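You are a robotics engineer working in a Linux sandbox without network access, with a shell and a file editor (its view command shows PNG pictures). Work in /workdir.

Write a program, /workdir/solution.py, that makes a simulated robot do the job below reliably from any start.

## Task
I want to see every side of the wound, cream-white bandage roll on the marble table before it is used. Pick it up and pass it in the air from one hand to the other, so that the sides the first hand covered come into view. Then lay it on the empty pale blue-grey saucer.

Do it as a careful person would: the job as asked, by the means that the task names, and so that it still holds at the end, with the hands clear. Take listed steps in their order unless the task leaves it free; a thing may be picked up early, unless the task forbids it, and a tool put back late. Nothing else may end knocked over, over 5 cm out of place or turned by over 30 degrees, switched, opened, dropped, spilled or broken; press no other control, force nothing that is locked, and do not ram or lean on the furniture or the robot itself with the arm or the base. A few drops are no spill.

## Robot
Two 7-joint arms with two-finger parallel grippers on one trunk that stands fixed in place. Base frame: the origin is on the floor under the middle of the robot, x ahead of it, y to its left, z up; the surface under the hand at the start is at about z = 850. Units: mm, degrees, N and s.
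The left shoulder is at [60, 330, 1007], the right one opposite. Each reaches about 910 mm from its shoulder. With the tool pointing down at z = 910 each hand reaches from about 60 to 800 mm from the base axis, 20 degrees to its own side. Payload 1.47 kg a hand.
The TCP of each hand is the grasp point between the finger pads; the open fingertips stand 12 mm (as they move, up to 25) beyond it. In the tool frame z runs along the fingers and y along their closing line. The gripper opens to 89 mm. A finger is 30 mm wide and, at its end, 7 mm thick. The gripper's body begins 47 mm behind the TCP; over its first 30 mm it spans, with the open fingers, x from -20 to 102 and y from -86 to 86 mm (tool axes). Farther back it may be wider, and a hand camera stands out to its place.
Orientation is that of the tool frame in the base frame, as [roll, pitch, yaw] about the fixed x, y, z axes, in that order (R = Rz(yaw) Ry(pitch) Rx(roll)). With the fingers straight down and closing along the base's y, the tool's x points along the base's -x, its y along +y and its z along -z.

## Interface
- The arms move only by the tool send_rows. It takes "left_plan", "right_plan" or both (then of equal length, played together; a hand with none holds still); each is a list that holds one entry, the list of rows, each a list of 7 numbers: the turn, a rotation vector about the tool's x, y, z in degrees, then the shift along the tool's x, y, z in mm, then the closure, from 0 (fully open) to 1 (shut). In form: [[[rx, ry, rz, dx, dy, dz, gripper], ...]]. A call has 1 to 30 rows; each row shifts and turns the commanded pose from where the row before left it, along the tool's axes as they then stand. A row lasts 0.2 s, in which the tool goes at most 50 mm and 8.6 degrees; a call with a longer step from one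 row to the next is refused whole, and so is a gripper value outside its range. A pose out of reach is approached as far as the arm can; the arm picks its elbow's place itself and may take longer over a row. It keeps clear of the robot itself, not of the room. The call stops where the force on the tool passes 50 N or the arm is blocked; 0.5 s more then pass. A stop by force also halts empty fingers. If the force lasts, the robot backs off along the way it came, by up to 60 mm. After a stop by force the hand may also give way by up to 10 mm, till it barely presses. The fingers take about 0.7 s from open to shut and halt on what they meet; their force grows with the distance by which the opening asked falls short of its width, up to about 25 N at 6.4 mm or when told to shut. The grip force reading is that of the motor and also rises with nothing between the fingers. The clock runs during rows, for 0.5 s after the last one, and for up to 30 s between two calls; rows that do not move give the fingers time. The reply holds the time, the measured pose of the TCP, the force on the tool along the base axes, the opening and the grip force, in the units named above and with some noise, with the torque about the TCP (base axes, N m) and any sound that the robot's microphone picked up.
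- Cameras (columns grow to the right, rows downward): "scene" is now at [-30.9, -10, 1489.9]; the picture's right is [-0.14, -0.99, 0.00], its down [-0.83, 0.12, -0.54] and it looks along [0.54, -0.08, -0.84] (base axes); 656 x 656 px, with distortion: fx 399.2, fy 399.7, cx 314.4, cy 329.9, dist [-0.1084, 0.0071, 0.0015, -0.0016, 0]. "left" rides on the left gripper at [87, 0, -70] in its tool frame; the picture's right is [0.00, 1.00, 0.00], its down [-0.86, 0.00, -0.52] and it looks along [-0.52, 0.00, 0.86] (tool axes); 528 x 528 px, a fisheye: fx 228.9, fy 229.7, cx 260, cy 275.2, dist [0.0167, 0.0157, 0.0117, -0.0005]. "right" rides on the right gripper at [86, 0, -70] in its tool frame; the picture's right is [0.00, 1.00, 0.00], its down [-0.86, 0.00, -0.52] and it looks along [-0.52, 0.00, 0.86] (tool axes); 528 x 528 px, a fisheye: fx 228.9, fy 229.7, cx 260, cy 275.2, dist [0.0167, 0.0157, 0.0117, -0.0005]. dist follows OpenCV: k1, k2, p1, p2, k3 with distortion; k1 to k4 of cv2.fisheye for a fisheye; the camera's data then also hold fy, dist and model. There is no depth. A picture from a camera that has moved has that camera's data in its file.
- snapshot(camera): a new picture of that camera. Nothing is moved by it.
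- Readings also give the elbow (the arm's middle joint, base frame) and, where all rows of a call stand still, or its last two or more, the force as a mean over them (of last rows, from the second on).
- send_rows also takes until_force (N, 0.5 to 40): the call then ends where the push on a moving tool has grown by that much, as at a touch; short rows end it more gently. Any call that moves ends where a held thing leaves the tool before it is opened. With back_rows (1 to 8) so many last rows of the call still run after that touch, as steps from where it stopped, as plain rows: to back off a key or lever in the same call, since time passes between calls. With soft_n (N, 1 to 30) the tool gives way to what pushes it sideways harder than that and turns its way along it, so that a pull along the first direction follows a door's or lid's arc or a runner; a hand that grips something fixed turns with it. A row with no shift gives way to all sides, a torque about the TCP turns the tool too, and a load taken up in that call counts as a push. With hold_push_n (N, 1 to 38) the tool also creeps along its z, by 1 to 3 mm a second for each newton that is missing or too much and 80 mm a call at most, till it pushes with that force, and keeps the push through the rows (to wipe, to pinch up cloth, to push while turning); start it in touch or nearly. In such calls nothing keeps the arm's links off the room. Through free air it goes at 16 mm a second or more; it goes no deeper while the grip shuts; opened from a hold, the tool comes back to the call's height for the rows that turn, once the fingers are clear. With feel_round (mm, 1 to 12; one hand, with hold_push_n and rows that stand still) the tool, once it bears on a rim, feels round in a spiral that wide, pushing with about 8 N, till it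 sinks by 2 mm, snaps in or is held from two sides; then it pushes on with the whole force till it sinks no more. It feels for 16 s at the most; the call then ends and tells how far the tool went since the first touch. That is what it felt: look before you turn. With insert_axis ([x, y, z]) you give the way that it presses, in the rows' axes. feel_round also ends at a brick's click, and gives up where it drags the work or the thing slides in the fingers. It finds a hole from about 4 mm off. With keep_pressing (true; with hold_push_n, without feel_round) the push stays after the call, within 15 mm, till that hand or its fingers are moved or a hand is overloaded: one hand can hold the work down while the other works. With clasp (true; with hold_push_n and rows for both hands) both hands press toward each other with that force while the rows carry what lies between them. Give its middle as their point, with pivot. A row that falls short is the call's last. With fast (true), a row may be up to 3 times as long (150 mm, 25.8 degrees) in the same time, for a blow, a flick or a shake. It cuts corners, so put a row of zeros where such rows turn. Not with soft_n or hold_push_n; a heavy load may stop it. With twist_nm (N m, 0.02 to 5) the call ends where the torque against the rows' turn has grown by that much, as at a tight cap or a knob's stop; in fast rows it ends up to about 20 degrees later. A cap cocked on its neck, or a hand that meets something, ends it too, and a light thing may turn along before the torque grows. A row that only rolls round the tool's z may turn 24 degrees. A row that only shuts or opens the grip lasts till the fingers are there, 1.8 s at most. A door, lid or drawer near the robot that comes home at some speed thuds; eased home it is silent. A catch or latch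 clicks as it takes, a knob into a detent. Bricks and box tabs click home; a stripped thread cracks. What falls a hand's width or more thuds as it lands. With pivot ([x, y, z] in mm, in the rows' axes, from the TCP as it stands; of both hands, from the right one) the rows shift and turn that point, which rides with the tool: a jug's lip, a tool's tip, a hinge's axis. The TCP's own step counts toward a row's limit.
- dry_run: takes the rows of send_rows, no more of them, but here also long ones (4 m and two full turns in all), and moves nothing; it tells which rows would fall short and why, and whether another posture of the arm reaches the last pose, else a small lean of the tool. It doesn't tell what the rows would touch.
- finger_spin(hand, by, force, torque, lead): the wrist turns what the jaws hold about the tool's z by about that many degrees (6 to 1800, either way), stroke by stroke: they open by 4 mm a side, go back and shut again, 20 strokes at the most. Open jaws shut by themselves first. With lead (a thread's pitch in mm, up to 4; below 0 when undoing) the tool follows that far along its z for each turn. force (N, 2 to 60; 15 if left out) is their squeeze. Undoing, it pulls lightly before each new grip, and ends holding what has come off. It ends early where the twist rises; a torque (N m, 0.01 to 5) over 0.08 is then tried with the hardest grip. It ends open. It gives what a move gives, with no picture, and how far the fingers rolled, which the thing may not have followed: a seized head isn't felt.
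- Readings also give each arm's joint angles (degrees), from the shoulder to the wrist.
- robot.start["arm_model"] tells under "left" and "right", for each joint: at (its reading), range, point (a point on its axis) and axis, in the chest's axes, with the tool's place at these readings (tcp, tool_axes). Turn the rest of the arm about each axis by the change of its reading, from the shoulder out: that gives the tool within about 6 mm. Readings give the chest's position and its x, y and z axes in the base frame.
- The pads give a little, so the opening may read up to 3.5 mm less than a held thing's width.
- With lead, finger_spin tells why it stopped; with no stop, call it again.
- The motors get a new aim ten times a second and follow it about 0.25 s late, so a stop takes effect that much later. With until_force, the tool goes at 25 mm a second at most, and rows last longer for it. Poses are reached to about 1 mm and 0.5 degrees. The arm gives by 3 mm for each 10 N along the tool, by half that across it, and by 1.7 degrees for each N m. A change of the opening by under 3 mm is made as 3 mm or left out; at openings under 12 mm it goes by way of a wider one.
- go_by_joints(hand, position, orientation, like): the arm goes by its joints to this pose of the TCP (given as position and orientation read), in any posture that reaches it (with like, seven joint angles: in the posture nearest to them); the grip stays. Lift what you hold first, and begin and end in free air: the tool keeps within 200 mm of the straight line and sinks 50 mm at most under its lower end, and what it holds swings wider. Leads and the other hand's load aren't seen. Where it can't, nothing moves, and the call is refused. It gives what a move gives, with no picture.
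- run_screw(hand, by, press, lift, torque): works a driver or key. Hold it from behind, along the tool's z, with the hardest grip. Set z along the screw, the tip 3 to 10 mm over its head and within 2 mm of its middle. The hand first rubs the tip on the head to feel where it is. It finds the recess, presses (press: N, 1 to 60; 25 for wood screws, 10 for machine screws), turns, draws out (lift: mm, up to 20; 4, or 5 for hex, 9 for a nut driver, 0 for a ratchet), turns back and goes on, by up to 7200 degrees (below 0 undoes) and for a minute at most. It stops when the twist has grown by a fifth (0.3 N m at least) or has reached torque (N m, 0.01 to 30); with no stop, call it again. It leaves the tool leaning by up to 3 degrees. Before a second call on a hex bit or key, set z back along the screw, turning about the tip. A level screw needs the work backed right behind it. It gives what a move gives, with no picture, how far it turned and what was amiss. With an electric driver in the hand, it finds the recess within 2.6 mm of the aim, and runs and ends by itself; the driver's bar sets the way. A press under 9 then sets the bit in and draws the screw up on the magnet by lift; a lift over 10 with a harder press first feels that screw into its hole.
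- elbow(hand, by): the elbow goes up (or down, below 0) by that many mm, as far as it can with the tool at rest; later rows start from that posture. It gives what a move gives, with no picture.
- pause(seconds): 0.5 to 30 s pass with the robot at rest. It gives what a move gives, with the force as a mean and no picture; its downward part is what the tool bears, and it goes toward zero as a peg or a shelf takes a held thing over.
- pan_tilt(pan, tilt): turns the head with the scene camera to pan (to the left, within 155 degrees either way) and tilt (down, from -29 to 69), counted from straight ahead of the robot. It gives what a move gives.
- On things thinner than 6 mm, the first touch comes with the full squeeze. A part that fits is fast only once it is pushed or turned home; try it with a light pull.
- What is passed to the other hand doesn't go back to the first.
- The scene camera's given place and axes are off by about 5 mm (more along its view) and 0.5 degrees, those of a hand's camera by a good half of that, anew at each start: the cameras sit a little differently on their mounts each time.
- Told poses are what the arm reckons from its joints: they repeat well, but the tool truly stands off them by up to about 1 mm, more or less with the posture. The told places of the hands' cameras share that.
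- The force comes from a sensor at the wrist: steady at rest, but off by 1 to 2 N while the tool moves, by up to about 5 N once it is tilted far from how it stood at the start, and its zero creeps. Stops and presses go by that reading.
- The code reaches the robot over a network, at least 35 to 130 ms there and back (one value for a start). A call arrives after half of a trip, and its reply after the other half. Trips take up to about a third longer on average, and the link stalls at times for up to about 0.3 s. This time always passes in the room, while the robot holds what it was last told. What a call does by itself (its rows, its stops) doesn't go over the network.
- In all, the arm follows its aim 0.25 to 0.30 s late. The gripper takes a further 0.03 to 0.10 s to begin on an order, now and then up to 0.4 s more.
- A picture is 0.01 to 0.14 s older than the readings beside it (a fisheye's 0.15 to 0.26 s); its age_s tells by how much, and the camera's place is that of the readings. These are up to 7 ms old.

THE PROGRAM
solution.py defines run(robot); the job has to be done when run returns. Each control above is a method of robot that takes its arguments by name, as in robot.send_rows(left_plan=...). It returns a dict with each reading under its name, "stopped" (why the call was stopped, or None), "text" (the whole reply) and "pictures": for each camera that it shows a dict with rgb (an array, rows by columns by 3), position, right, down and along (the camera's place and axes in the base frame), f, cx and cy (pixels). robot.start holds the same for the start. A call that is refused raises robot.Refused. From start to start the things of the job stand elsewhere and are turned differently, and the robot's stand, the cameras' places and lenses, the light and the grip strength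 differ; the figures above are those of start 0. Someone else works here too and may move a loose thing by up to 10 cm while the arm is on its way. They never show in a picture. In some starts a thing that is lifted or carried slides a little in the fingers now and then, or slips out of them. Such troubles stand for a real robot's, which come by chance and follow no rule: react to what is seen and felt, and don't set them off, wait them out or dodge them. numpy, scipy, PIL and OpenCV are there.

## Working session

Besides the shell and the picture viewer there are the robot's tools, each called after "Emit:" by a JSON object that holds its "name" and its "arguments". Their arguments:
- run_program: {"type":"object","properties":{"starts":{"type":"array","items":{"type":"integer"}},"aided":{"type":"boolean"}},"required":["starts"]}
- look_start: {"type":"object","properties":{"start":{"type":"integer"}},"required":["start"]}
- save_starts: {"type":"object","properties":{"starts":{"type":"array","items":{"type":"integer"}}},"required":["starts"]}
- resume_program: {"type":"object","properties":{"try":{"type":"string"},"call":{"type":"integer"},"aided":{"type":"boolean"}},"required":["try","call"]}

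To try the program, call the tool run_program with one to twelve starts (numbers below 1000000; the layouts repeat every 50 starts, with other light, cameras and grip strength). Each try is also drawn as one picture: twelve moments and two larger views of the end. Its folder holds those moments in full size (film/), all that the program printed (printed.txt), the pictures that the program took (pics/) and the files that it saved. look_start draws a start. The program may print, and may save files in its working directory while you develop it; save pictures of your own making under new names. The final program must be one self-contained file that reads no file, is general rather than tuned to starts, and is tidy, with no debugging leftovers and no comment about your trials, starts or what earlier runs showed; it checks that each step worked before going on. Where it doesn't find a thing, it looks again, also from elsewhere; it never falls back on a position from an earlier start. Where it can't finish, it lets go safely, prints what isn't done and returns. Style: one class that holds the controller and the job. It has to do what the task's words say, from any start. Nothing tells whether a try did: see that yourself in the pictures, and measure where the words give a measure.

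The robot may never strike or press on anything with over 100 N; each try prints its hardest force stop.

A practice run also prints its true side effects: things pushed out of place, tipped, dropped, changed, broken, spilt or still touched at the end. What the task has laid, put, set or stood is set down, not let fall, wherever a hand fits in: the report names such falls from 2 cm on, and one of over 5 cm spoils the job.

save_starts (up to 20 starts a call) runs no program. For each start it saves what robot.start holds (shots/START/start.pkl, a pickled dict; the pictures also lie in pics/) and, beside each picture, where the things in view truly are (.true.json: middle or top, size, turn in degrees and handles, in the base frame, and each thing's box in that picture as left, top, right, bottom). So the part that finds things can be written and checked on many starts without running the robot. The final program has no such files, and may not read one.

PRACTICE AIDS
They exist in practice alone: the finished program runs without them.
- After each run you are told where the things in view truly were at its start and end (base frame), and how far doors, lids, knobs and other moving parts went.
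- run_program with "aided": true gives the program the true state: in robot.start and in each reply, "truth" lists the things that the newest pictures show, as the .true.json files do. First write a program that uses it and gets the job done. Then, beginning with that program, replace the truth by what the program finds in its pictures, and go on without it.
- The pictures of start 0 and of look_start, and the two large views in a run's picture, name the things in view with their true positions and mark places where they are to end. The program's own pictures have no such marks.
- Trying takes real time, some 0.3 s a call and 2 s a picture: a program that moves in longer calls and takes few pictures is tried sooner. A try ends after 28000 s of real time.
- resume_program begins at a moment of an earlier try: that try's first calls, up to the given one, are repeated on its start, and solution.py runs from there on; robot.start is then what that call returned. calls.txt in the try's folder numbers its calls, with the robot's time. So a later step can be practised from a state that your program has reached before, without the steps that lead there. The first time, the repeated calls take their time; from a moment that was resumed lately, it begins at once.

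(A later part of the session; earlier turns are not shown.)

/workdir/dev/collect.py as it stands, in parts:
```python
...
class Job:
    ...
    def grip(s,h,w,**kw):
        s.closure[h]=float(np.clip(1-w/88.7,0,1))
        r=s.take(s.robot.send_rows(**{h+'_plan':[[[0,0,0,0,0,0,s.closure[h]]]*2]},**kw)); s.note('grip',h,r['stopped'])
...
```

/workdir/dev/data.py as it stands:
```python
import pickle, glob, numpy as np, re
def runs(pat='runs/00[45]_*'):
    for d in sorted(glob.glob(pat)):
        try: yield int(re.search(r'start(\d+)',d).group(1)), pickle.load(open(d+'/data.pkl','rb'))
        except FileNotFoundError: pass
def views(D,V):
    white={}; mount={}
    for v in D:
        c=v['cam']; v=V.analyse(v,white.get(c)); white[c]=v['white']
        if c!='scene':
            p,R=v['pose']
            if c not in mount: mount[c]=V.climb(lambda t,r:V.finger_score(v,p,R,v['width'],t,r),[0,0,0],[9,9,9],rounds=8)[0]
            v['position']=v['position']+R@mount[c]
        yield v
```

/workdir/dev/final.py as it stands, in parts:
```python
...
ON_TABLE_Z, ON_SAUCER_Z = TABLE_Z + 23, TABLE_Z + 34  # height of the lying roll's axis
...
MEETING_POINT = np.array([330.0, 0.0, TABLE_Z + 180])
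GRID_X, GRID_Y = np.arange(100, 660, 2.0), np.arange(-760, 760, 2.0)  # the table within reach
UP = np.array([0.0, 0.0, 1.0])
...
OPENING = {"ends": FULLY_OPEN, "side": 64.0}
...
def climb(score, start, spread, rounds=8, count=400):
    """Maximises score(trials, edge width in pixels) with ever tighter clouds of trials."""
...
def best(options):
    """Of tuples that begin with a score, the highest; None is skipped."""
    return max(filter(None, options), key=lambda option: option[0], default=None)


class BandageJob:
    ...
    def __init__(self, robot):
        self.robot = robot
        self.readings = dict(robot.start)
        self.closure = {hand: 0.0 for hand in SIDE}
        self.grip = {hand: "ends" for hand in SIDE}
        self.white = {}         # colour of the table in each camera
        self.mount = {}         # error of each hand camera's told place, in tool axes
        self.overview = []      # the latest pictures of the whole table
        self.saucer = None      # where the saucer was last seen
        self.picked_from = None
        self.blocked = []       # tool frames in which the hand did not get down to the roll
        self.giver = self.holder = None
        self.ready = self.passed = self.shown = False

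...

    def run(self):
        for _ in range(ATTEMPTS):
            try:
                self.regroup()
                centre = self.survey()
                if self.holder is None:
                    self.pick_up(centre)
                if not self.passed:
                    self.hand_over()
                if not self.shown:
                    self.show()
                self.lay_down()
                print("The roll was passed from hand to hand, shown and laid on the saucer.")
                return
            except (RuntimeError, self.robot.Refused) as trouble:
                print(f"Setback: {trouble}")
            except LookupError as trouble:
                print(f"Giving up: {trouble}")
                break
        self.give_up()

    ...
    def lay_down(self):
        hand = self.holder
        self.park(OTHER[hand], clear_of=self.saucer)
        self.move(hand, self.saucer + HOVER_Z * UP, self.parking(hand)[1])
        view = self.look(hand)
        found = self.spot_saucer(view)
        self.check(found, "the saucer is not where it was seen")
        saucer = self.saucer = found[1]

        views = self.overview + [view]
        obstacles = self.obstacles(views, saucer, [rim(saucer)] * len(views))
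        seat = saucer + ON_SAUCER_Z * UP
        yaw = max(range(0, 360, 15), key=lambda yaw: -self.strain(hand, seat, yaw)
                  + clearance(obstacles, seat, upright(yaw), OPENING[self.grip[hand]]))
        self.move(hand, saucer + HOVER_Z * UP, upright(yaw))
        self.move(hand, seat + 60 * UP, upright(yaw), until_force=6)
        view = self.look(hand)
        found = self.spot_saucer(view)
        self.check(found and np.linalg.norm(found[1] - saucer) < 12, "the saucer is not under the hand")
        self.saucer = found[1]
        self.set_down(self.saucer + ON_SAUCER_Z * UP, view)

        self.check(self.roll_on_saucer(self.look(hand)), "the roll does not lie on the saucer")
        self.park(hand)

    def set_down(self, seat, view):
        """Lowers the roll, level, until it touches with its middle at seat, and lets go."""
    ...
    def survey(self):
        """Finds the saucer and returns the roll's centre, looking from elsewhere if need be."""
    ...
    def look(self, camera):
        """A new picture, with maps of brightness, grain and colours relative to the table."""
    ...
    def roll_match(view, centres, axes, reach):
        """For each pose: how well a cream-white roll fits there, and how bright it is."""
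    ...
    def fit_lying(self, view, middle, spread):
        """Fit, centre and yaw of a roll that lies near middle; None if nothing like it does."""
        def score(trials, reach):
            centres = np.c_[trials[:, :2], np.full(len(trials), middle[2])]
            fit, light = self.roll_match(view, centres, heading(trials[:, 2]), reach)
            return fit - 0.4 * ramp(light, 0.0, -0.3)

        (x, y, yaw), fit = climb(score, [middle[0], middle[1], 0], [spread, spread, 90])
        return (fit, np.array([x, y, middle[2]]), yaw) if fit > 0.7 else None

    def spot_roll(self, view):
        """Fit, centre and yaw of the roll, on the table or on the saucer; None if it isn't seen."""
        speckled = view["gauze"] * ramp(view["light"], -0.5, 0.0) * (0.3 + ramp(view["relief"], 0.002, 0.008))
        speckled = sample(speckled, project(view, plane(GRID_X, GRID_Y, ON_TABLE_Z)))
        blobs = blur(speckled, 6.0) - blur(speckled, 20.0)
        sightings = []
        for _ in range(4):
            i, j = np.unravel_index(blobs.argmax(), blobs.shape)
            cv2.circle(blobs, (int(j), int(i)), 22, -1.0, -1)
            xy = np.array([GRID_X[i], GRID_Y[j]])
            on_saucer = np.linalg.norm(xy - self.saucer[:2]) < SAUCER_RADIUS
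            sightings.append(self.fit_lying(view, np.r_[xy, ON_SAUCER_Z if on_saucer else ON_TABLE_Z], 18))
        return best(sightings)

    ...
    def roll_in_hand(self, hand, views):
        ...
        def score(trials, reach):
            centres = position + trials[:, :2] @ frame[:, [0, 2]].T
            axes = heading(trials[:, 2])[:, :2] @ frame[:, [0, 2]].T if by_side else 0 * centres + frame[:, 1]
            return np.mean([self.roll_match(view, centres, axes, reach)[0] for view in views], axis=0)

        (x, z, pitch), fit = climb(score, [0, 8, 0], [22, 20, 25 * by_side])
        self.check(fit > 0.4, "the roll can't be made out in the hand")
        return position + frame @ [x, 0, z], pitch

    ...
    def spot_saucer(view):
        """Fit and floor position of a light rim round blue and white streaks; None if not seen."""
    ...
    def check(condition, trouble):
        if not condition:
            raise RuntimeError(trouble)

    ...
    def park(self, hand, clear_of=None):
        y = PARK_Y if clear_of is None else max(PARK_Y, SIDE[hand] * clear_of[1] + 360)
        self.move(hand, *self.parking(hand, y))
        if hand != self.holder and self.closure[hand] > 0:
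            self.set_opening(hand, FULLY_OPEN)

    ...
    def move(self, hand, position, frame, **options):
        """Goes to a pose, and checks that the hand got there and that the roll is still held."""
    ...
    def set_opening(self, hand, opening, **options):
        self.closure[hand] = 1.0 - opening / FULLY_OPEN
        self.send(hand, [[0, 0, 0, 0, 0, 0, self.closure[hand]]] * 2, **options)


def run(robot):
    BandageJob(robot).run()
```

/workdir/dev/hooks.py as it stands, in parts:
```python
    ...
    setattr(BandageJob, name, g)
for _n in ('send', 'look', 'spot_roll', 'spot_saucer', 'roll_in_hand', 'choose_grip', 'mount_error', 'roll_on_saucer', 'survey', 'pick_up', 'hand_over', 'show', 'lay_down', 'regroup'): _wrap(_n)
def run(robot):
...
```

```bash
cd /workdir; sed -n 335,420p dev/final.py; cat dev/off.py; cat dev/t14.py; cat dev/t16.py
```

```text
        self.check(self.roll_on_saucer(self.look(hand)), "the roll does not lie on the saucer")
        self.park(hand)

    def set_down(self, seat, view):
        """Lowers the roll, level, until it touches with its middle at seat, and lets go."""
        hand = self.holder
        position, frame = self.pose(hand)
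        centre, pitch = self.roll_in_hand(hand, [view])
        levelled = frame @ turn([0, pitch, 0])
        target = seat - levelled @ frame.T @ (centre - position)
        self.move(hand, target + 40 * UP, levelled, until_force=6)
        self.move(hand, target + 18 * UP, levelled, until_force=6)
        self.send(hand, self.path(hand, target - 10 * UP, levelled, step=2.5), until_force=2.5)
        self.check(self.holds(hand), "the roll slipped out on the way down")
        self.check(-8.5 < self.pose(hand)[0][2] - target[2] < 7, "the roll did not touch down where it should")
        self.holder = None
        self.set_opening(hand, OPENING[self.grip[hand]])
        self.move(hand, np.r_[self.pose(hand)[0][:2], HOVER_Z - 20], levelled)

    def give_up(self):
        """Puts a held roll back where it lay, clears the hands and tells what is left."""
        steps = (("passed to the other hand", self.passed), ("shown", self.shown), ("laid on the saucer", False))
        print("Not done: the roll was not " + ", not ".join(step for step, done in steps if not done) + ".")
        try:
            self.regroup()
            hand = self.holder
            if hand:
                frame = self.parking(hand)[1]
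                self.park(OTHER[hand], clear_of=self.picked_from)
                self.move(hand, np.r_[self.picked_from[:2], HOVER_Z], frame)
                self.move(hand, self.picked_from + 50 * UP, frame, until_force=6)
                self.send(hand, self.path(hand, self.picked_from - 5 * UP, frame, step=2.5), until_force=2.5)
                self.holder = None
                self.regroup()
        except (RuntimeError, self.robot.Refused) as trouble:
            print(f"The hands could not be cleared: {trouble}")

    # Seeing

    def survey(self):
        """Finds the saucer and returns the roll's centre, looking from elsewhere if need be."""
        saucer = None
        for pan, y in OUTLOOKS:
            self.call("pan_tilt", pan=pan, tilt=60)
            for hand in SIDE:
                self.move(hand, *self.parking(hand, y))
            self.overview = [self.look(camera) for camera in ("scene", "left", "right")]
            saucer = best(map(self.spot_saucer, self.overview)) or saucer
            if saucer:
                self.saucer = saucer[1]
                if self.holder:
                    return self.pose(self.holder)[0]
                roll = best(map(self.spot_roll, self.overview))
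                if roll:
                    return roll[1]
        raise LookupError(f"the {'roll' if saucer else 'saucer'} is nowhere to be seen")

    def look(self, camera):
        """A new picture, with maps of brightness, grain and colours relative to the table."""
        view = dict(self.call("snapshot", camera=camera)["pictures"][camera])
        rgb = blur(view["rgb"].astype(np.float32), 0.6)
        seen = np.ones(rgb.shape[:2], np.float32)
        if view["model"] == "fisheye":
            seen = cv2.circle(0 * seen, (round(view["cx"]), round(view["cy"])), int(0.49 * len(rgb)), 1.0, -1)
        pixels = project(view, plane(np.arange(240, 460, 8.0), np.arange(-500, 500, 8.0), TABLE_Z))
        table = sample(rgb, pixels)[sample(seen, pixels) > 0.99]
        table = (table if len(table) > 50 else rgb[seen > 0]) + 1.0
        white = self.white.setdefault(camera, np.median(table / table.mean(1, keepdims=True), axis=0))
        log = np.log(rgb / white + 8.0).astype(np.float32)
        light = log.mean(2) - float(np.log(np.median(table) + 8.0))
        yellow, red = blur(log[..., 1] - log[..., 2], 1.0), blur(log[..., 0] - log[..., 1], 1.0)
        plain = seen * ramp(np.abs(yellow - 0.05), 0.2, 0.12) * ramp(np.abs(red - 0.02), 0.13, 0.08)
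        cream = plain * ramp(blur(yellow - 1.2 * red, 1.2), 0.005, 0.035) * ramp(light, -1.7, -1.3)
        overexposed = seen * ramp(rgb.max(2), 235, 250) * ramp(rgb.min(2), 150, 180)
        relief = blur(np.abs(blur(light, 1.0) - blur(light, 2.0)), 1.5)
        view.update(
            seen=seen, light=light, yellow=yellow, relief=relief,
            gauze=np.maximum(cream, 0.7 * overexposed),
            blue=seen * ramp(-yellow, 0.07, 0.16) * ramp(-red, 0.02, 0.07) * ramp(np.abs(light + 0.6), 0.9, 0.65),
            pale=plain * ramp(light, -0.7, -0.3),
            bare=(plain > 0.5) & (light > -1.1) & (relief < 0.012))
        if camera in SIDE:
            if camera not in self.mount:
                self.mount[camera] = self.mount_error(camera, view)
            view["position"] = view["position"] + self.pose(camera)[1] @ self.mount[camera]
        return view
import sys; sys.path.insert(0,'dev')
import numpy as np, final
from final import *
from data import runs
from collections import defaultdict
np.set_printoptions(precision=2,suppress=True,linewidth=200)
class Fake:
    start={'t':0}
    def snapshot(s,camera):
        v=s.v; r={'pictures':{camera:v},'t':0}
        if camera!='scene':
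            r.update({camera+'_position':v['pose'][0],camera+'_orientation':Rotation.from_matrix(v['pose'][1]).as_euler('xyz',degrees=True),camera+'_grip_width':v['width']})
        return r
def replay(pat='runs/00[45]_*'):
    for s,D in runs(pat):
        f=Fake(); J=BandageJob(f)
        for v in D:
            f.v=v; yield s,J,J.look(v['cam'])
def report(S):
    for k in sorted(S):
        a=np.array(S[k]); print(f'{k:26s}',len(a),'min',a.min(0),'med',np.median(a,0),'max',a.max(0))
import pickle,glob,re
def logged(pat):
    for d in sorted(glob.glob(pat)):
        try: D=pickle.load(open(d+'/views.pkl','rb'))
        except FileNotFoundError: continue
        f=Fake(); J=BandageJob(f); J.mount={h:np.zeros(3) for h in SIDE}
        for n,v in enumerate(D):
            f.v=v; J.saucer=v['saucer']; J.grip=v['grip']; J.holder=v['holder']; yield d,n,J,J.look(v['cam'])
import json
def layout(s):
    th={}
    for c in ['scene','left','right']:
        for t in json.load(open(f'shots/{s%50}/pics/000_{c}.true.json'))['things']: th.setdefault(t['name'],t)
    return th
def corpus():
    """yields name, list of raw views with 'roll' (true centre or None), 'sau', 'kind'"""
    for s,D in runs():
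        out=[]
        for v in D:
            v=dict(v); K=v['known']; v['sau']=np.r_[K['salad saucer']['centre'][:2],0]
            v['roll']=np.array(K['bandage roll']['centre']) if v['tag'] in('home','above','pre','laid','end') else None
            out.append(v)
        yield str(s),out,False
    for d in sorted(glob.glob('runs/00[67]_*')):
        s=int(re.search(r'start(\d+)',d).group(1)); K=layout(s); out=[]; was=False
        for v in pickle.load(open(d+'/views.pkl','rb'))[:15]:
            v['sau']=np.r_[K['salad saucer']['centre'][:2],0]; was|=v['holder'] is not None
            z=v['pose'][0][2] if 'pose' in v else 2000
            v['roll']=None if v['holder'] else v['sau']+[0,0,884] if was else np.array(K['bandage roll']['centre'])
            v['tag']=('meet' if abs(v['pose'][1][2,2])<.9 else 'home2' if z>1100 else 'over' if z>1000 else 'low') if v['holder'] and 'pose' in v else 'home2' if v['holder'] else ('end' if z>1100 else 'laid') if was else 'home' if z>1100 else 'above' if z>1000 else 'pre'
            out.append(v)
        yield str(s),out,True
def augmented(seed=None):
    for name,D,cal in corpus():
        f=Fake(); J=BandageJob(f)
        if cal: J.mount={h:np.zeros(3) for h in SIDE}
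        rng=np.random.default_rng([seed or 0,int(name)])
        A={c:(np.exp(rng.uniform(-.4,.25))*np.exp(rng.uniform(-.07,.07,3)),rng.uniform(.01,.9),rng.uniform(0,3)) for c in('scene','left','right')}
        for v in D:
            if v['tag'] in('gripped','show','meet2','facing','received'): continue
            if seed is not None:
                g,b,n=A[v['cam']]; v=dict(v); v['rgb']=(blur(v['rgb']*g,b)+rng.normal(0,n,v['rgb'].shape)).clip(0,255).astype(np.uint8)
            f.v=v; J.saucer=v['sau']; yield name,J,J.look(v['cam'])
import sys,re; sys.path.insert(0,'dev')
import final
exec(open('dev/final.py').read().replace('if fit > 0.7 else None','if fit > -9 else None').replace('return best(sightings)','return sightings').replace('if fit[i, j] > 0.3 else','if fit[i, j] > -9 else').replace('fit > 0.4, "the roll can','setattr(self,"fit",fit) or 1, "the roll can'),final.__dict__)
from off import *
from multiprocessing import Pool
cv2.setNumThreads(1)
def job(seed):
    S=defaultdict(list); notes=[]
    for s,J,v in augmented(seed):
        key=v['tag']+' '+v['cam']
        if v['roll'] is not None:
            L=[(f[0],np.linalg.norm(f[1]-v['roll']),f[1]) for f in J.spot_roll(v)]
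            t=[x for x in L if x[1]<18]; fl=[x for x in L if x[1]>50]
            if key not in('home right','end left','home left'):
                if t: S['roll true '+key].append(best(t)[:2])
                if not t or best(t)[0]<.8: notes.append(('weak',s,key,best(t)))
            if fl:
                S['roll false'].append([best(fl)[0]])
                if best(fl)[0]>.68: notes.append(('false',s,key,best(fl),best(t)))
        f=J.spot_saucer(v); e=np.linalg.norm(f[1]-v['sau'])
        if e<20 and v['tag'] in('home','above') and f[0]>.3: S['empty'].append([J.fit_lying(v,J.saucer+884*UP,25)[0]])
        if key in('home scene','over right','low right','laid right','end scene'):
            S['saucer true '+key].append([f[0],e])
        elif e>40: S['saucer false'].append([f[0]])
        if v['tag'] in('meet','low') and 'kind' in v:
            J.grip[v['cam']]=v['kind']; p,pitch=J.roll_in_hand(v['cam'],[v]); S['held'].append([J.fit,np.linalg.norm(p-v['known']['bandage roll']['centre']),pitch-v['pitch']])
    return S,notes
if __name__=='__main__':
    for S,notes in Pool(2).map(job,[None if a=='-' else int(a) for a in sys.argv[1:]]):
        report(S)
        for n in notes: print(*n)
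from off import *
from multiprocessing import Pool
cv2.setNumThreads(1)
def terms(view,centres,axes,reach):
    outlines = project(view, roll_outline(view["position"], centres, axes))
    normal = outward_normals(outlines).reshape(len(centres), -1, 2)
    length = np.minimum(np.linalg.norm(np.gradient(outlines, axis=2), axis=-1), 30.0).reshape(len(centres), -1)
    pixels = outlines.reshape(normal.shape)
    w0 = sample(view["seen"], pixels) * length / (np.median(length.sum(1)) + 1e-6)
    w1 = sample(view["seen"], pixels) * length / (length.sum(1,keepdims=True) + 1e-6)
    def step(name, distance): return sample(view[name], pixels - distance * normal) - sample(view[name], pixels + distance * normal)
    jump = np.abs(step("light", reach).reshape(len(centres), -1, 2).mean(2).repeat(2, 1))
    e=jump/(jump+.1)-.25; e2=jump/(jump+.04)-.4; g=step("gauze", 2 * reach) + step("gauze", 4 * reach)
    middle = pixels.mean(1, keepdims=True)
    inner = np.concatenate([middle + k * (pixels[:, i::3] - middle) for i, k in enumerate((0.35, 0.6, 0.8))], 1)
    ins=sample(view["gauze"], inner).mean(1)
    fo=(w1*(sample(view['foreign'],pixels-3*reach*normal)+sample(view['foreign'],pixels-8*normal))/2).sum(1); fi=sample(view['foreign'],inner).mean(1)
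    A=(w0*(e+.3*g)).sum(1)+.3*ins; B=(w1*(e+.3*g)).sum(1)+.3*ins; C=(w1*(e2+.3*g)).sum(1)+.3*ins
    ring=np.concatenate([middle + k * (pixels[:, i::2] - middle) for i, k in enumerate((0.6, 0.8))], 1); h=sample(view['hard'],ring).mean(1)
    return np.array([A,B,A-.5*h,B-.5*h,A-h,B-h])
def job(seed):
    out=[]
    for s,J,v in augmented(seed):
        if int(s)>=100: break
        if v['tag'] in('meet','low','over') and 'kind' in v:
            v['foreign']=np.maximum(ramp(np.abs(v['yellow']-.05),.22,.32),ramp(v['light'],-1.1,-1.4)).astype(np.float32)
            v['hard']=ramp(v['relief'],.015,.03)
            position,frame=v['pose']; by_side=v['kind']=='side'; c=frame.T@(np.array(v['known']['bandage roll']['centre'])-position)
            def sc(trials,reach):
                centres = position + trials[:, :2] @ frame[:, [0, 2]].T
                axes = heading(trials[:, 2])[:, :2] @ frame[:, [0, 2]].T if by_side else 0 * centres + frame[:, 1]
                return terms(v,centres,axes,reach)
            G=np.array(np.meshgrid(np.arange(-26,27,1.5),np.arange(-18,30,1.5),np.arange(-24,25,4.) if by_side else [0.])).reshape(3,-1).T
            V=sc(G,1.5)-float(sys.argv[1])*((G[:,0]/20)**2+((G[:,1]-9)/20)**2+((G[:,2]-v['pitch'])/20)**2); d=np.hypot(G[:,0]-c[0],G[:,1]-c[2])
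            out.append(np.r_[V[:,d<4].max(1)-V[:,d>9].max(1),d[V.argmax(1)],V[:,d<4].max(1)])
    return np.array(out)
if __name__=='__main__':
    for o in Pool(2).map(job,[None,1,2,4]): print('margin min',o[:,:6].min(0),'p10',np.percentile(o[:,:6],10,axis=0),'err max',o[:,6:12].max(0),'mean',o[:,6:12].mean(0),'fit min',o[:,12:].min(0))
```

```bash
cd /workdir; python - <<'E'
s=open('dev/final.py').read()
def rep(a,b):
    global s
    assert s.count(a)==1,(a,s.count(a)); s=s.replace(a,b)
rep('''            return np.mean([self.roll_match(view, centres, axes, reach)[0] for view in views], axis=0)

        (x, z, pitch), fit = climb(score, [0, 8, 0], [22, 20, 25 * by_side])
        self.check(fit > 0.4, "the roll can't be made out in the hand")
''','''            fit = np.mean([self.roll_match(view, centres, axes, reach)[0] for view in views], axis=0)
            return fit - 0.2 * (((trials - as_gripped) / [20, 20, 40]) ** 2).sum(1)

        as_gripped = [0, 9, 0]
        (x, z, pitch), fit = climb(score, as_gripped, [22, 20, 25 * by_side])
        self.check(fit > 0.25, "the roll can't be made out in the hand")
''')
rep('GRID_X, GRID_Y = np.arange(100, 660, 2.0), np.arange(-760, 760, 2.0)','GRID_X, GRID_Y = np.arange(100, 640, 2.0), np.arange(-720, 720, 2.0)')
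rep('''        """Fit, centre and yaw of a roll that lies near middle; None if nothing like it does."""''','''        """Fit, centre and yaw of the likeliest roll that lies near middle."""''')
rep('''        return (fit, np.array([x, y, middle[2]]), yaw) if fit > 0.7 else None
''','''        return fit, np.array([x, y, middle[2]]), yaw
''')
rep('''    def spot_roll(self, view):
        """Fit, centre and yaw of the roll, on the table or on the saucer; None if it isn't seen."""''','''    def roll_sightings(self, view):
        """Fit, centre and yaw of the things most like the roll, on the table or on the saucer."""''')
rep('''        return best(sightings)

    def spot_roll_again(self, view, centre, within):
        found = self.spot_roll(view)
        self.check(found and np.linalg.norm(found[1] - centre) < within, "the roll is not where it was seen")
        return found[1:]

    def roll_on_saucer(self, view):
        saucer = self.spot_saucer(view)
        roll = saucer and self.fit_lying(view, saucer[1] + ON_SAUCER_Z * UP, 25)
        return bool(roll) and np.linalg.norm(roll[1][:2] - saucer[1][:2]) < 25
''','''        return sightings

    def spot_roll_again(self, view, centre, within):
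        found = best(roll for roll in self.roll_sightings(view) if np.linalg.norm(roll[1] - centre) < within)
        self.check(found and found[0] > 0.7, "the roll is not where it was seen")
        return found[1:]
''')
rep('''                roll = best(map(self.spot_roll, self.overview))
                if roll:
                    return roll[1]
''','''                fit, centre, _ = best(roll for view in self.overview for roll in self.roll_sightings(view))
                if fit > 0.85:
                    return centre
''')
rep('''        self.set_down(self.saucer + ON_SAUCER_Z * UP, view)

        self.check(self.roll_on_saucer(self.look(hand)), "the roll does not lie on the saucer")
        self.park(hand)
''','''        self.set_down(self.saucer + ON_SAUCER_Z * UP, view)
        self.park(hand)
''')
rep('''                self.lay_down()
                print(''','''                self.lay_down()
                self.check(np.linalg.norm((self.survey() - self.saucer)[:2]) < 30, "the roll is not on the saucer")
                print(''')
open('dev/final.py','w').write(s)
h=open('dev/hooks.py').read()
h=h.replace("'spot_roll', ","'roll_sightings', ").replace("'roll_on_saucer', ","")
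open('dev/hooks.py','w').write(h)
t=open('dev/t14.py').read()
t=t.replace("J.spot_roll(v)","J.roll_sightings(v)").replace("fit > 0.4, \"the roll can","fit > 0.25, \"the roll can")
open('dev/t14.py','w').write(t)
E
nproc; time python dev/t14.py - 1
```

```text
2
empty                      80 min [0.23] med [0.4] max [0.64]
held                       36 min [ 0.72  0.35 -3.31] med [1.11 1.19 0.  ] max [1.29 2.52 4.04]
roll false                 213 min [0.02] med [0.4] max [0.83]
roll true above left       32 min [1.11 0.26] med [1.21 1.54] max [1.34 3.1 ]
roll true end right        1 min [1.18 3.59] med [1.18 3.59] max [1.18 3.59]
roll true end scene        19 min [0.95 1.68] med [1.11 6.17] max [ 1.27 13.25]
roll true home scene       32 min [1.06 0.72] med [1.21 6.44] max [ 1.33 13.52]
roll true laid right       32 min [0.88 0.16] med [1.08 0.85] max [1.22 4.47]
roll true pre left         32 min [0.96 0.12] med [1.16 1.6 ] max [1.25 3.16]
saucer false               79 min [0.02] med [0.11] max [0.29]
saucer true end scene      19 min [0.67 1.  ] med [0.76 5.39] max [ 0.81 13.45]
saucer true home scene     32 min [0.54 1.  ] med [0.8  5.24] max [ 0.84 13.45]
saucer true laid right     32 min [0.52 0.  ] med [0.72 1.  ] max [0.76 2.83]
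saucer true low right      33 min [0.37 0.  ] med [0.5 1. ] max [0.61 2.24]
saucer true over right     33 min [0.51 0.  ] med [0.57 1.  ] max [0.78 2.83]
false 11 pre left (np.float64(0.6940992157781416), np.float64(511.1430320146892), array([616.95, 396.9 , 873.  ])) (np.float64(1.174666007554782), np.float64(2.2277500628959235), array([212.22,  82.78, 873.  ]))
false 50 pre left (np.float64(0.7660951815847091), np.float64(540.405851782038), array([631.1 , 611.21, 873.  ])) (np.float64(1.2272165989249741), np.float64(0.9821512395732808), array([363.  , 141.02, 873.  ]))
false 67 above left (np.float64(0.6802915444221375), np.float64(396.3842386026993), array([384.38, 234.09, 873.  ])) (np.float64(1.283336294984829), np.float64(0.8133130696622519), array([ 369.07, -162.81,  873.  ]))
false 67 pre left (np.float64(0.8327418908717206), np.float64(746.5233688358193), array([590.56, 550.89, 873.  ])) (np.float64(1.1950898493609092), np.float64(1.3683365528073845), array([ 370.06, -162.87,  873.  ]))
false 101 pre left (np.float64(0.7328816814326988), np.float64(270.55143314160176), array([130.19, 388.4 , 873.  ])) (np.float64(1.1263881642505127), np.float64(1.7942889335941976), array([363.85, 255.38, 873.  ]))
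empty                      80 min [0.23] med [0.38] max [0.65]
held                       36 min [ 0.49  0.1  -3.67] med [1.05 1.32 0.  ] max [1.28 2.54 4.45]
roll false                 213 min [0.08] med [0.39] max [0.8]
roll true above left       32 min [1.02 0.32] med [1.17 1.56] max [1.29 2.95]
roll true end scene        19 min [0.88 1.78] med [1.07 6.39] max [ 1.27 13.16]
roll true home scene       32 min [1.02 0.84] med [1.15 6.52] max [ 1.29 14.1 ]
roll true laid right       30 min [0.59 0.19] med [1.06 0.94] max [1.23 4.34]
roll true pre left         32 min [0.84 0.23] med [1.09 1.57] max [1.23 3.17]
saucer false               79 min [0.02] med [0.11] max [0.31]
saucer true end scene      19 min [0.65 1.  ] med [0.74 5.39] max [ 0.79 12.21]
saucer true home scene     32 min [0.37 0.  ] med [0.78 5.24] max [ 0.83 13.45]
saucer true laid right     32 min [0.52 0.  ] med [0.72 1.  ] max [0.78 2.83]
saucer true low right      33 min [0.38 0.  ] med [0.5 1. ] max [0.63 2.24]
saucer true over right     33 min [0.51 0.  ] med [0.56 1.  ] max [0.78 2.83]
false 13 end scene (np.float64(0.747285627078389), np.float64(613.2826821230184), array([101.49, 502.98, 873.  ])) (np.float64(1.2739072578345143), np.float64(6.385635386787592), array([339.72, -59.7 , 884.  ]))
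false 50 pre left (np.float64(0.7218504882036022), np.float64(537.0678828631382), array([628.8 , 608.68, 873.  ])) (np.float64(1.2043287513187007), np.float64(0.8096530667973332), array([362.7 , 141.25, 873.  ]))
false 53 home right (np.float64(0.7106782455726659), np.float64(739.7803736053273), array([ 205.47, -719.58,  873.  ])) (np.float64(0.4480021311402972), np.float64(0.6001469714506137), array([293.37,  14.52, 873.  ]))
weak 53 laid right (np.float64(0.5917177916011349), np.float64(1.4754235206805664), array([ 312.37, -161.33,  884.  ]))
false 67 pre left (np.float64(0.7986139295256842), np.float64(754.6818988526139), array([591.66, 559.09, 873.  ])) (np.float64(1.1770348068390097), np.float64(1.1199975704068643), array([ 369.94, -162.61,  873.  ]))
false 101 pre left (np.float64(0.699896127256955), np.float64(272.3640321827342), array([127.8 , 387.86, 873.  ])) (np.float64(1.0762799214207872), np.float64(1.6940174700300596), array([363.96, 255.33, 873.  ]))
weak 102 laid right None
weak 102 end right None
weak 102 laid right None
real	1m40.740s
user	3m12.273s
sys	0m1.887s
```

```bash
cd /workdir; python - <<'E'
s=open('dev/final.py').read()
def rep(a,b):
    global s
    assert s.count(a)==1,(a,s.count(a)); s=s.replace(a,b)
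rep('''                centre = self.survey()
                if self.holder is None:
''','''                centre = self.survey()
                if self.laid and np.linalg.norm((centre - self.saucer)[:2]) < 30:
                    print("The roll was passed from hand to hand, shown and laid on the saucer.")
                    return
                self.laid = False
                if self.holder is None:
''')
rep('''                self.check(np.linalg.norm((self.survey() - self.saucer)[:2]) < 30, "the roll is not on the saucer")
                print("The roll was passed from hand to hand, shown and laid on the saucer.")
                return
''','')
rep('''        self.set_down(self.saucer + ON_SAUCER_Z * UP, view)
        self.park(hand)
''','''        self.set_down(self.saucer + ON_SAUCER_Z * UP, view)
''')
rep('''        self.holder = None
        self.set_opening(hand, OPENING[self.grip[hand]])
        self.move(hand, np.r_''','''        self.holder, self.laid = None, True
        self.set_opening(hand, OPENING[self.grip[hand]])
        self.move(hand, np.r_''')
rep('self.ready = self.passed = self.shown = False','self.ready = self.passed = self.shown = self.laid = False')
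rep('''    def run(self):
        for _ in''','''    def run(self):
        """Takes stock and does the steps that are left, until the roll is seen on the saucer."""
        for _ in''')
open('dev/final.py','w').write(s)
E
cat dev/final.py dev/hooks.py > solution.py; python -c "import solution"
```

```text
(no output)
```

Emit:
{"name": "run_program", "arguments": {"starts": [114,115,116,117,118,119,102,150]}}

```text
start 114: the program ran to its end; ended at 83 s after 59 calls; force stops 0; side effects: none; picture: runs/008_start114/film.png
truly, at the start (base frame, mm): bandage roll middle [284.0, 227.0, 873.0], turned 135.0 degrees; salad saucer middle [317.0, -178.0, 860.0], turned 8.0 degrees; brass pestle middle [487.0, -15.0, 869.0], turned 0.0 degrees; espresso cup middle [520.0, 290.0, 879.0], turned 90.0 degrees; green olive middle [564.0, -141.0, 863.0], turned 144.0 degrees; green olive middle [572.0, -115.0, 863.0], turned 47.0 degrees; walnut middle [541.0, -249.0, 868.0], turned 60.0 degrees; green olive middle [584.0, -164.0, 863.0], turned -164.0 degrees; brass mortar middle [560.0, 90.0, 901.0], turned 90.0 degrees; olive dish middle [590.0, -135.0, 858.0], turned 90.0 degrees; almond cup middle [530.0, 380.0, 900.0], turned 90.0 degrees; green olive middle [602.0, -144.0, 863.0], turned -56.0 degrees; green olive middle [608.0, -119.0, 863.0], turned 4.0 degrees; walnut middle [572.0, -281.0, 868.0], turned -129.0 degrees; walnut middle [595.0, -249.0, 868.0], turned 165.0 degrees; walnut dish middle [570.0, -280.0, 858.0], turned 90.0 degrees
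truly, at the end (base frame, mm): bandage roll middle [316.0, -176.0, 884.0], turned -89.0 degrees; salad saucer middle [317.0, -178.0, 860.0], turned 7.0 degrees; espresso cup middle [520.0, 290.0, 879.0], turned 90.0 degrees; almond cup middle [530.0, 380.0, 900.0], turned 90.0 degrees; walnut middle [541.0, -249.0, 868.0], turned 60.0 degrees; blue thread reel middle [300.0, 473.0, 870.0], turned 90.0 degrees; walnut middle [572.0, -281.0, 868.0], turned -129.0 degrees; walnut middle [575.0, -321.0, 868.0], turned -176.0 degrees; walnut dish middle [570.0, -280.0, 858.0], turned 90.0 degrees; brass mortar middle [560.0, 90.0, 901.0], turned 90.0 degrees; walnut middle [595.0, -249.0, 868.0], turned 165.0 degrees; green olive middle [564.0, -141.0, 863.0], turned 144.0 degrees; green olive middle [584.0, -164.0, 863.0], turned -164.0 degrees; brass pestle middle [487.0, -15.0, 869.0], turned 0.0 degrees; walnut middle [610.0, -287.0, 868.0], turned -128.0 degrees; green olive middle [572.0, -115.0, 863.0], turned 47.0 degrees
The roll was passed from hand to hand, shown and laid on the saucer.

start 115: the program ran to its end; ended at 87 s after 59 calls; force stops 0; side effects: none; picture: runs/008_start115/film.png
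truly, at the start (base frame, mm): bandage roll middle [246.0, 283.0, 873.0], turned -153.0 degrees; salad saucer middle [257.0, 48.0, 860.0], turned 49.0 degrees; almond cup middle [530.0, 380.0, 900.0], turned 90.0 degrees; blue thread reel middle [361.0, 350.0, 870.0], turned 90.0 degrees; brass pestle middle [487.0, -15.0, 869.0], turned 0.0 degrees; brass mortar middle [560.0, 90.0, 901.0], turned 90.0 degrees; espresso cup middle [520.0, 290.0, 879.0], turned 90.0 degrees; date middle [574.0, 510.0, 863.0], turned -43.0 degrees; date middle [554.0, 551.0, 863.0], turned -97.0 degrees; date middle [594.0, 538.0, 863.0], turned 90.0 degrees; date middle [616.0, 496.0, 863.0], turned -166.0 degrees; date middle [580.0, 585.0, 863.0], turned 125.0 degrees; date dish middle [610.0, 550.0, 858.0], turned 90.0 degrees; zest grater middle [500.0, 700.0, 947.0], turned 90.0 degrees; date middle [634.0, 528.0, 863.0], turned 162.0 degrees; date middle [621.0, 584.0, 863.0], turned 58.0 degrees
truly, at the end (base frame, mm): bandage roll middle [256.0, 48.0, 884.0], turned -75.0 degrees; salad saucer middle [257.0, 48.0, 860.0], turned 49.0 degrees; blue thread reel middle [361.0, 350.0, 870.0], turned 90.0 degrees; espresso cup middle [520.0, 290.0, 879.0], turned 90.0 degrees; almond cup middle [530.0, 380.0, 900.0], turned 90.0 degrees; walnut middle [541.0, -249.0, 868.0], turned 60.0 degrees; walnut middle [572.0, -281.0, 868.0], turned -129.0 degrees; walnut middle [575.0, -321.0, 868.0], turned -176.0 degrees; walnut dish middle [570.0, -280.0, 858.0], turned 90.0 degrees; brass mortar middle [560.0, 90.0, 901.0], turned 90.0 degrees; walnut middle [595.0, -249.0, 868.0], turned 165.0 degrees; green olive middle [565.0, -141.0, 863.0], turned 144.0 degrees; green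 olive middle [585.0, -164.0, 863.0], turned -164.0 degrees; brass pestle middle [487.0, -15.0, 869.0], turned 0.0 degrees; walnut middle [610.0, -287.0, 868.0], turned -128.0 degrees; green olive middle [572.0, -114.0, 863.0], turned 47.0 degrees
truly, parts that move: olive pitter plunger slides from 0 (shut) to 44 (open) mm: -0 at the start, -0 to -0 on the way, -0 at the end
The roll was passed from hand to hand, shown and laid on the saucer.

start 116: the program ran to its end; ended at 86 s after 59 calls; force stops 0; side effects: none; picture: runs/008_start116/film.png
truly, at the start (base frame, mm): bandage roll middle [207.0, 106.0, 873.0], turned -101.0 degrees; salad saucer middle [338.0, -239.0, 860.0], turned -165.0 degrees; walnut middle [541.0, -299.0, 868.0], turned 60.0 degrees; walnut middle [572.0, -331.0, 868.0], turned -129.0 degrees; walnut dish middle [570.0, -330.0, 858.0], turned 90.0 degrees; green olive middle [565.0, -191.0, 863.0], turned 144.0 degrees; walnut middle [575.0, -371.0, 868.0], turned -176.0 degrees; walnut middle [595.0, -299.0, 868.0], turned 165.0 degrees; green olive middle [585.0, -214.0, 863.0], turned -164.0 degrees; brass mortar middle [560.0, 40.0, 901.0], turned 90.0 degrees; brass pestle middle [487.0, -65.0, 869.0], turned 0.0 degrees; green olive middle [572.0, -164.0, 863.0], turned 47.0 degrees; walnut middle [610.0, -337.0, 868.0], turned -128.0 degrees; olive dish middle [590.0, -185.0, 858.0], turned 90.0 degrees; green olive middle [602.0, -194.0, 863.0], turned -56.0 degrees; espresso cup middle [520.0, 240.0, 879.0], turned 90.0 degrees
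truly, at the end (base frame, mm): bandage roll middle [338.0, -240.0, 884.0], turned 75.0 degrees; salad saucer middle [338.0, -239.0, 860.0], turned -165.0 degrees; blue thread reel middle [300.0, 397.0, 870.0], turned 90.0 degrees; espresso cup middle [520.0, 240.0, 879.0], turned 90.0 degrees; almond cup middle [530.0, 330.0, 900.0], turned 90.0 degrees; walnut middle [541.0, -299.0, 868.0], turned 60.0 degrees; brass pestle middle [487.0, -65.0, 869.0], turned 0.0 degrees; green olive middle [565.0, -191.0, 863.0], turned 144.0 degrees; walnut middle [572.0, -331.0, 868.0], turned -129.0 degrees; walnut dish middle [570.0, -330.0, 858.0], turned 90.0 degrees; green olive middle [585.0, -214.0, 863.0], turned -164.0 degrees; green olive middle [572.0, -164.0, 863.0], turned 47.0 degrees; walnut middle [595.0, -299.0, 868.0], turned 165.0 degrees; walnut middle [575.0, -371.0, 868.0], turned -176.0 degrees; olive dish middle [590.0, -185.0, 858.0], turned 90.0 degrees; green olive middle [602.0, -194.0, 863.0], turned -56.0 degrees
The roll was passed from hand to hand, shown and laid on the saucer.

start 117: the program ran to its end; ended at 99 s after 59 calls; force stops 0; side effects: none; picture: runs/008_start117/film.png
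truly, at the start (base frame, mm): bandage roll middle [369.0, -162.0, 873.0], turned 33.0 degrees; salad saucer middle [338.0, -356.0, 860.0], turned 32.0 degrees; water glass middle [600.0, -460.0, 903.0], turned 90.0 degrees; orange half middle [545.0, -575.0, 868.0], turned 84.0 degrees; brass pestle middle [487.0, -65.0, 869.0], turned 0.0 degrees; walnut middle [575.0, -371.0, 868.0], turned -176.0 degrees; walnut middle [572.0, -331.0, 868.0], turned -129.0 degrees; walnut middle [541.0, -299.0, 868.0], turned 60.0 degrees; orange half middle [630.0, -574.0, 868.0], turned 88.0 degrees; walnut dish middle [570.0, -330.0, 858.0], turned 90.0 degrees; orange half middle [543.0, -659.0, 868.0], turned 85.0 degrees; walnut middle [610.0, -337.0, 868.0], turned -128.0 degrees; brass mortar middle [560.0, 40.0, 901.0], turned 90.0 degrees; walnut middle [595.0, -299.0, 868.0], turned 165.0 degrees; green olive middle [572.0, -164.0, 863.0], turned 47.0 degrees; green olive middle [565.0, -191.0, 863.0], turned 144.0 degrees
truly, at the end (base frame, mm): bandage roll middle [338.0, -357.0, 884.0], turned 151.0 degrees; salad saucer middle [338.0, -356.0, 860.0], turned 32.0 degrees; blue thread reel middle [300.0, 147.0, 870.0], turned 90.0 degrees; espresso cup middle [520.0, 240.0, 879.0], turned 90.0 degrees; almond cup middle [530.0, 330.0, 900.0], turned 90.0 degrees; walnut middle [541.0, -299.0, 868.0], turned 60.0 degrees; brass pestle middle [487.0, -65.0, 869.0], turned 0.0 degrees; green olive middle [565.0, -191.0, 863.0], turned 144.0 degrees; walnut middle [572.0, -331.0, 868.0], turned -129.0 degrees; walnut dish middle [570.0, -330.0, 858.0], turned 90.0 degrees; green olive middle [585.0, -214.0, 863.0], turned -164.0 degrees; green olive middle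 [572.0, -164.0, 863.0], turned 47.0 degrees; walnut middle [595.0, -299.0, 868.0], turned 165.0 degrees; walnut middle [575.0, -371.0, 868.0], turned -176.0 degrees; olive dish middle [590.0, -185.0, 858.0], turned 90.0 degrees; green olive middle [602.0, -194.0, 863.0], turned -56.0 degrees
The roll was passed from hand to hand, shown and laid on the saucer.

start 118: the program ran to its end; ended at 105 s after 65 calls; force stops 0; side effects: none; picture: runs/008_start118/film.png
truly, at the start (base frame, mm): bandage roll middle [246.0, 230.0, 873.0], turned 29.0 degrees; salad saucer middle [341.0, 67.0, 860.0], turned -50.0 degrees; blue thread reel middle [300.0, 475.0, 870.0], turned 90.0 degrees; brass pestle middle [487.0, -65.0, 869.0], turned 0.0 degrees; brass mortar middle [560.0, 40.0, 901.0], turned 90.0 degrees; almond cup middle [530.0, 330.0, 900.0], turned 90.0 degrees; zest grater middle [500.0, 650.0, 947.0], turned 90.0 degrees; date middle [554.0, 501.0, 863.0], turned -97.0 degrees; date middle [574.0, 460.0, 863.0], turned -43.0 degrees; date middle [594.0, 488.0, 863.0], turned 90.0 degrees; date middle [580.0, 535.0, 863.0], turned 125.0 degrees; espresso cup middle [520.0, 240.0, 879.0], turned 90.0 degrees; green olive middle [572.0, -164.0, 863.0], turned 47.0 degrees; date middle [616.0, 446.0, 863.0], turned -166.0 degrees; date dish middle [610.0, 500.0, 858.0], turned 90.0 degrees; green olive middle [565.0, -191.0, 863.0], turned 144.0 degrees
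truly, at the end (base frame, mm): bandage roll middle [343.0, 66.0, 884.0], turned -75.0 degrees; salad saucer middle [341.0, 67.0, 860.0], turned -50.0 degrees; espresso cup middle [520.0, 240.0, 879.0], turned 90.0 degrees; almond cup middle [530.0, 330.0, 900.0], turned 90.0 degrees; blue thread reel middle [300.0, 475.0, 870.0], turned 90.0 degrees; walnut middle [541.0, -299.0, 868.0], turned 60.0 degrees; brass pestle middle [487.0, -65.0, 869.0], turned 0.0 degrees; green olive middle [565.0, -191.0, 863.0], turned 144.0 degrees; walnut middle [572.0, -331.0, 868.0], turned -129.0 degrees; walnut dish middle [570.0, -330.0, 858.0], turned 90.0 degrees; green olive middle [585.0, -214.0, 863.0], turned -164.0 degrees; green olive middle [572.0, -164.0, 863.0], turned 47.0 degrees; walnut middle [595.0, -299.0, 868.0], turned 165.0 degrees; walnut middle [575.0, -371.0, 868.0], turned -176.0 degrees; olive dish middle [590.0, -185.0, 858.0], turned 90.0 degrees; green olive middle [602.0, -194.0, 863.0], turned -56.0 degrees
Setback: the right hand did not get to [ 330. -260. 1120.]: out of reach
The roll was passed from hand to hand, shown and laid on the saucer.

start 119: the program ran to its end; ended at 92 s after 59 calls; force stops 0; side effects: none; picture: runs/008_start119/film.png
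truly, at the start (base frame, mm): bandage roll middle [439.0, 221.0, 873.0], turned 106.0 degrees; salad saucer middle [422.0, -85.0, 860.0], turned 176.0 degrees; brass pestle middle [537.0, -65.0, 869.0], turned 0.0 degrees; espresso cup middle [570.0, 240.0, 879.0], turned 90.0 degrees; blue thread reel middle [350.0, 429.0, 870.0], turned 90.0 degrees; green olive middle [622.0, -165.0, 863.0], turned 47.0 degrees; green olive middle [614.0, -191.0, 863.0], turned 144.0 degrees; almond cup middle [580.0, 330.0, 900.0], turned 90.0 degrees; brass mortar middle [610.0, 40.0, 901.0], turned 90.0 degrees; green olive middle [634.0, -214.0, 863.0], turned -164.0 degrees; olive dish middle [640.0, -185.0, 858.0], turned 90.0 degrees; walnut middle [591.0, -299.0, 868.0], turned 60.0 degrees; green olive middle [652.0, -194.0, 863.0], turned -56.0 degrees; green olive middle [658.0, -169.0, 863.0], turned 4.0 degrees; walnut middle [622.0, -331.0, 868.0], turned -129.0 degrees; walnut middle [645.0, -299.0, 868.0], turned 165.0 degrees
truly, at the end (base frame, mm): bandage roll middle [425.0, -84.0, 884.0], turned -15.0 degrees; salad saucer middle [422.0, -85.0, 860.0], turned 176.0 degrees; blue thread reel middle [350.0, 429.0, 870.0], turned 90.0 degrees; espresso cup middle [570.0, 240.0, 879.0], turned 90.0 degrees; almond cup middle [580.0, 330.0, 900.0], turned 90.0 degrees; walnut middle [591.0, -299.0, 868.0], turned 60.0 degrees; brass pestle middle [537.0, -65.0, 869.0], turned 0.0 degrees; green olive middle [614.0, -191.0, 863.0], turned 144.0 degrees; walnut middle [622.0, -331.0, 868.0], turned -129.0 degrees; walnut dish middle [620.0, -330.0, 858.0], turned 90.0 degrees; green olive middle [622.0, -165.0, 863.0], turned 47.0 degrees; green olive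 middle [634.0, -214.0, 863.0], turned -164.0 degrees; walnut middle [625.0, -371.0, 868.0], turned -176.0 degrees; walnut middle [645.0, -299.0, 868.0], turned 165.0 degrees; olive dish middle [640.0, -185.0, 858.0], turned 90.0 degrees; green olive middle [652.0, -194.0, 863.0], turned -56.0 degrees
The roll was passed from hand to hand, shown and laid on the saucer.

start 102: the program ran to its end; ended at 90 s after 59 calls; force stops 0; side effects: none; picture: runs/008_start102/film.png
truly, at the start (base frame, mm): bandage roll middle [380.0, 156.0, 873.0], turned 84.0 degrees; salad saucer middle [309.0, -355.0, 860.0], turned 127.0 degrees; water glass middle [600.0, -460.0, 903.0], turned 90.0 degrees; walnut middle [575.0, -371.0, 868.0], turned -176.0 degrees; walnut middle [541.0, -299.0, 868.0], turned 60.0 degrees; walnut middle [572.0, -331.0, 868.0], turned -129.0 degrees; walnut dish middle [570.0, -330.0, 858.0], turned 90.0 degrees; walnut middle [610.0, -337.0, 868.0], turned -128.0 degrees; walnut middle [595.0, -299.0, 868.0], turned 165.0 degrees; orange half middle [545.0, -575.0, 868.0], turned 83.0 degrees; blue thread reel middle [300.0, 147.0, 870.0], turned 90.0 degrees; green olive middle [584.0, -214.0, 863.0], turned -164.0 degrees; orange half middle [630.0, -575.0, 868.0], turned 88.0 degrees; green olive middle [564.0, -191.0, 863.0], turned 144.0 degrees; brass pestle middle [487.0, -65.0, 869.0], turned 0.0 degrees; green olive middle [602.0, -194.0, 863.0], turned -56.0 degrees
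truly, at the end (base frame, mm): bandage roll middle [308.0, -356.0, 884.0], turned 60.0 degrees; salad saucer middle [309.0, -355.0, 860.0], turned 127.0 degrees; blue thread reel middle [300.0, 147.0, 870.0], turned 90.0 degrees; espresso cup middle [520.0, 240.0, 879.0], turned 90.0 degrees; almond cup middle [530.0, 330.0, 900.0], turned 90.0 degrees; walnut middle [541.0, -299.0, 868.0], turned 60.0 degrees; brass pestle middle [487.0, -65.0, 869.0], turned 0.0 degrees; green olive middle [564.0, -191.0, 863.0], turned 144.0 degrees; walnut middle [572.0, -331.0, 868.0], turned -129.0 degrees; walnut dish middle [570.0, -330.0, 858.0], turned 90.0 degrees; green olive middle [584.0, -214.0, 863.0], turned -164.0 degrees; green olive middle [572.0, -165.0, 863.0], turned 47.0 degrees; walnut middle [595.0, -299.0, 868.0], turned 165.0 degrees; walnut middle [575.0, -371.0, 868.0], turned -176.0 degrees; olive dish middle [590.0, -185.0, 858.0], turned 90.0 degrees; green olive middle [602.0, -194.0, 863.0], turned -56.0 degrees
The roll was passed from hand to hand, shown and laid on the saucer.

start 150: the program ran to its end; ended at 81 s after 59 calls; force stops 0; side effects: none; picture: runs/008_start150/film.png
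truly, at the start (base frame, mm): bandage roll middle [363.0, 142.0, 873.0], turned 24.0 degrees; salad saucer middle [364.0, -224.0, 860.0], turned 164.0 degrees; brass mortar middle [560.0, 40.0, 901.0], turned 90.0 degrees; walnut middle [541.0, -299.0, 868.0], turned 60.0 degrees; espresso cup middle [520.0, 240.0, 879.0], turned 90.0 degrees; green olive middle [565.0, -191.0, 863.0], turned 144.0 degrees; brass pestle middle [487.0, -65.0, 869.0], turned 0.0 degrees; green olive middle [572.0, -164.0, 863.0], turned 47.0 degrees; green olive middle [585.0, -214.0, 863.0], turned -164.0 degrees; walnut middle [572.0, -331.0, 868.0], turned -129.0 degrees; walnut middle [595.0, -299.0, 868.0], turned 165.0 degrees; walnut dish middle [570.0, -330.0, 858.0], turned 90.0 degrees; olive dish middle [590.0, -185.0, 858.0], turned 90.0 degrees; green olive middle [602.0, -194.0, 863.0], turned -56.0 degrees; walnut middle [575.0, -371.0, 868.0], turned -176.0 degrees; green olive middle [608.0, -168.0, 863.0], turned 4.0 degrees
truly, at the end (base frame, mm): bandage roll middle [366.0, -224.0, 884.0], turned 90.0 degrees; salad saucer middle [364.0, -224.0, 860.0], turned 164.0 degrees; blue thread reel middle [300.0, 393.0, 870.0], turned 90.0 degrees; espresso cup middle [520.0, 240.0, 879.0], turned 90.0 degrees; almond cup middle [530.0, 330.0, 900.0], turned 90.0 degrees; walnut middle [541.0, -299.0, 868.0], turned 60.0 degrees; brass pestle middle [487.0, -65.0, 869.0], turned 0.0 degrees; green olive middle [565.0, -191.0, 863.0], turned 144.0 degrees; walnut middle [572.0, -331.0, 868.0], turned -129.0 degrees; walnut dish middle [570.0, -330.0, 858.0], turned 90.0 degrees; green olive middle [585.0, -214.0, 863.0], turned -164.0 degrees; green olive middle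 [572.0, -164.0, 863.0], turned 47.0 degrees; walnut middle [595.0, -299.0, 868.0], turned 165.0 degrees; walnut middle [575.0, -371.0, 868.0], turned -176.0 degrees; olive dish middle [590.0, -185.0, 858.0], turned 90.0 degrees; green olive middle [602.0, -194.0, 863.0], turned -56.0 degrees
The roll was passed from hand to hand, shown and laid on the saucer.
```

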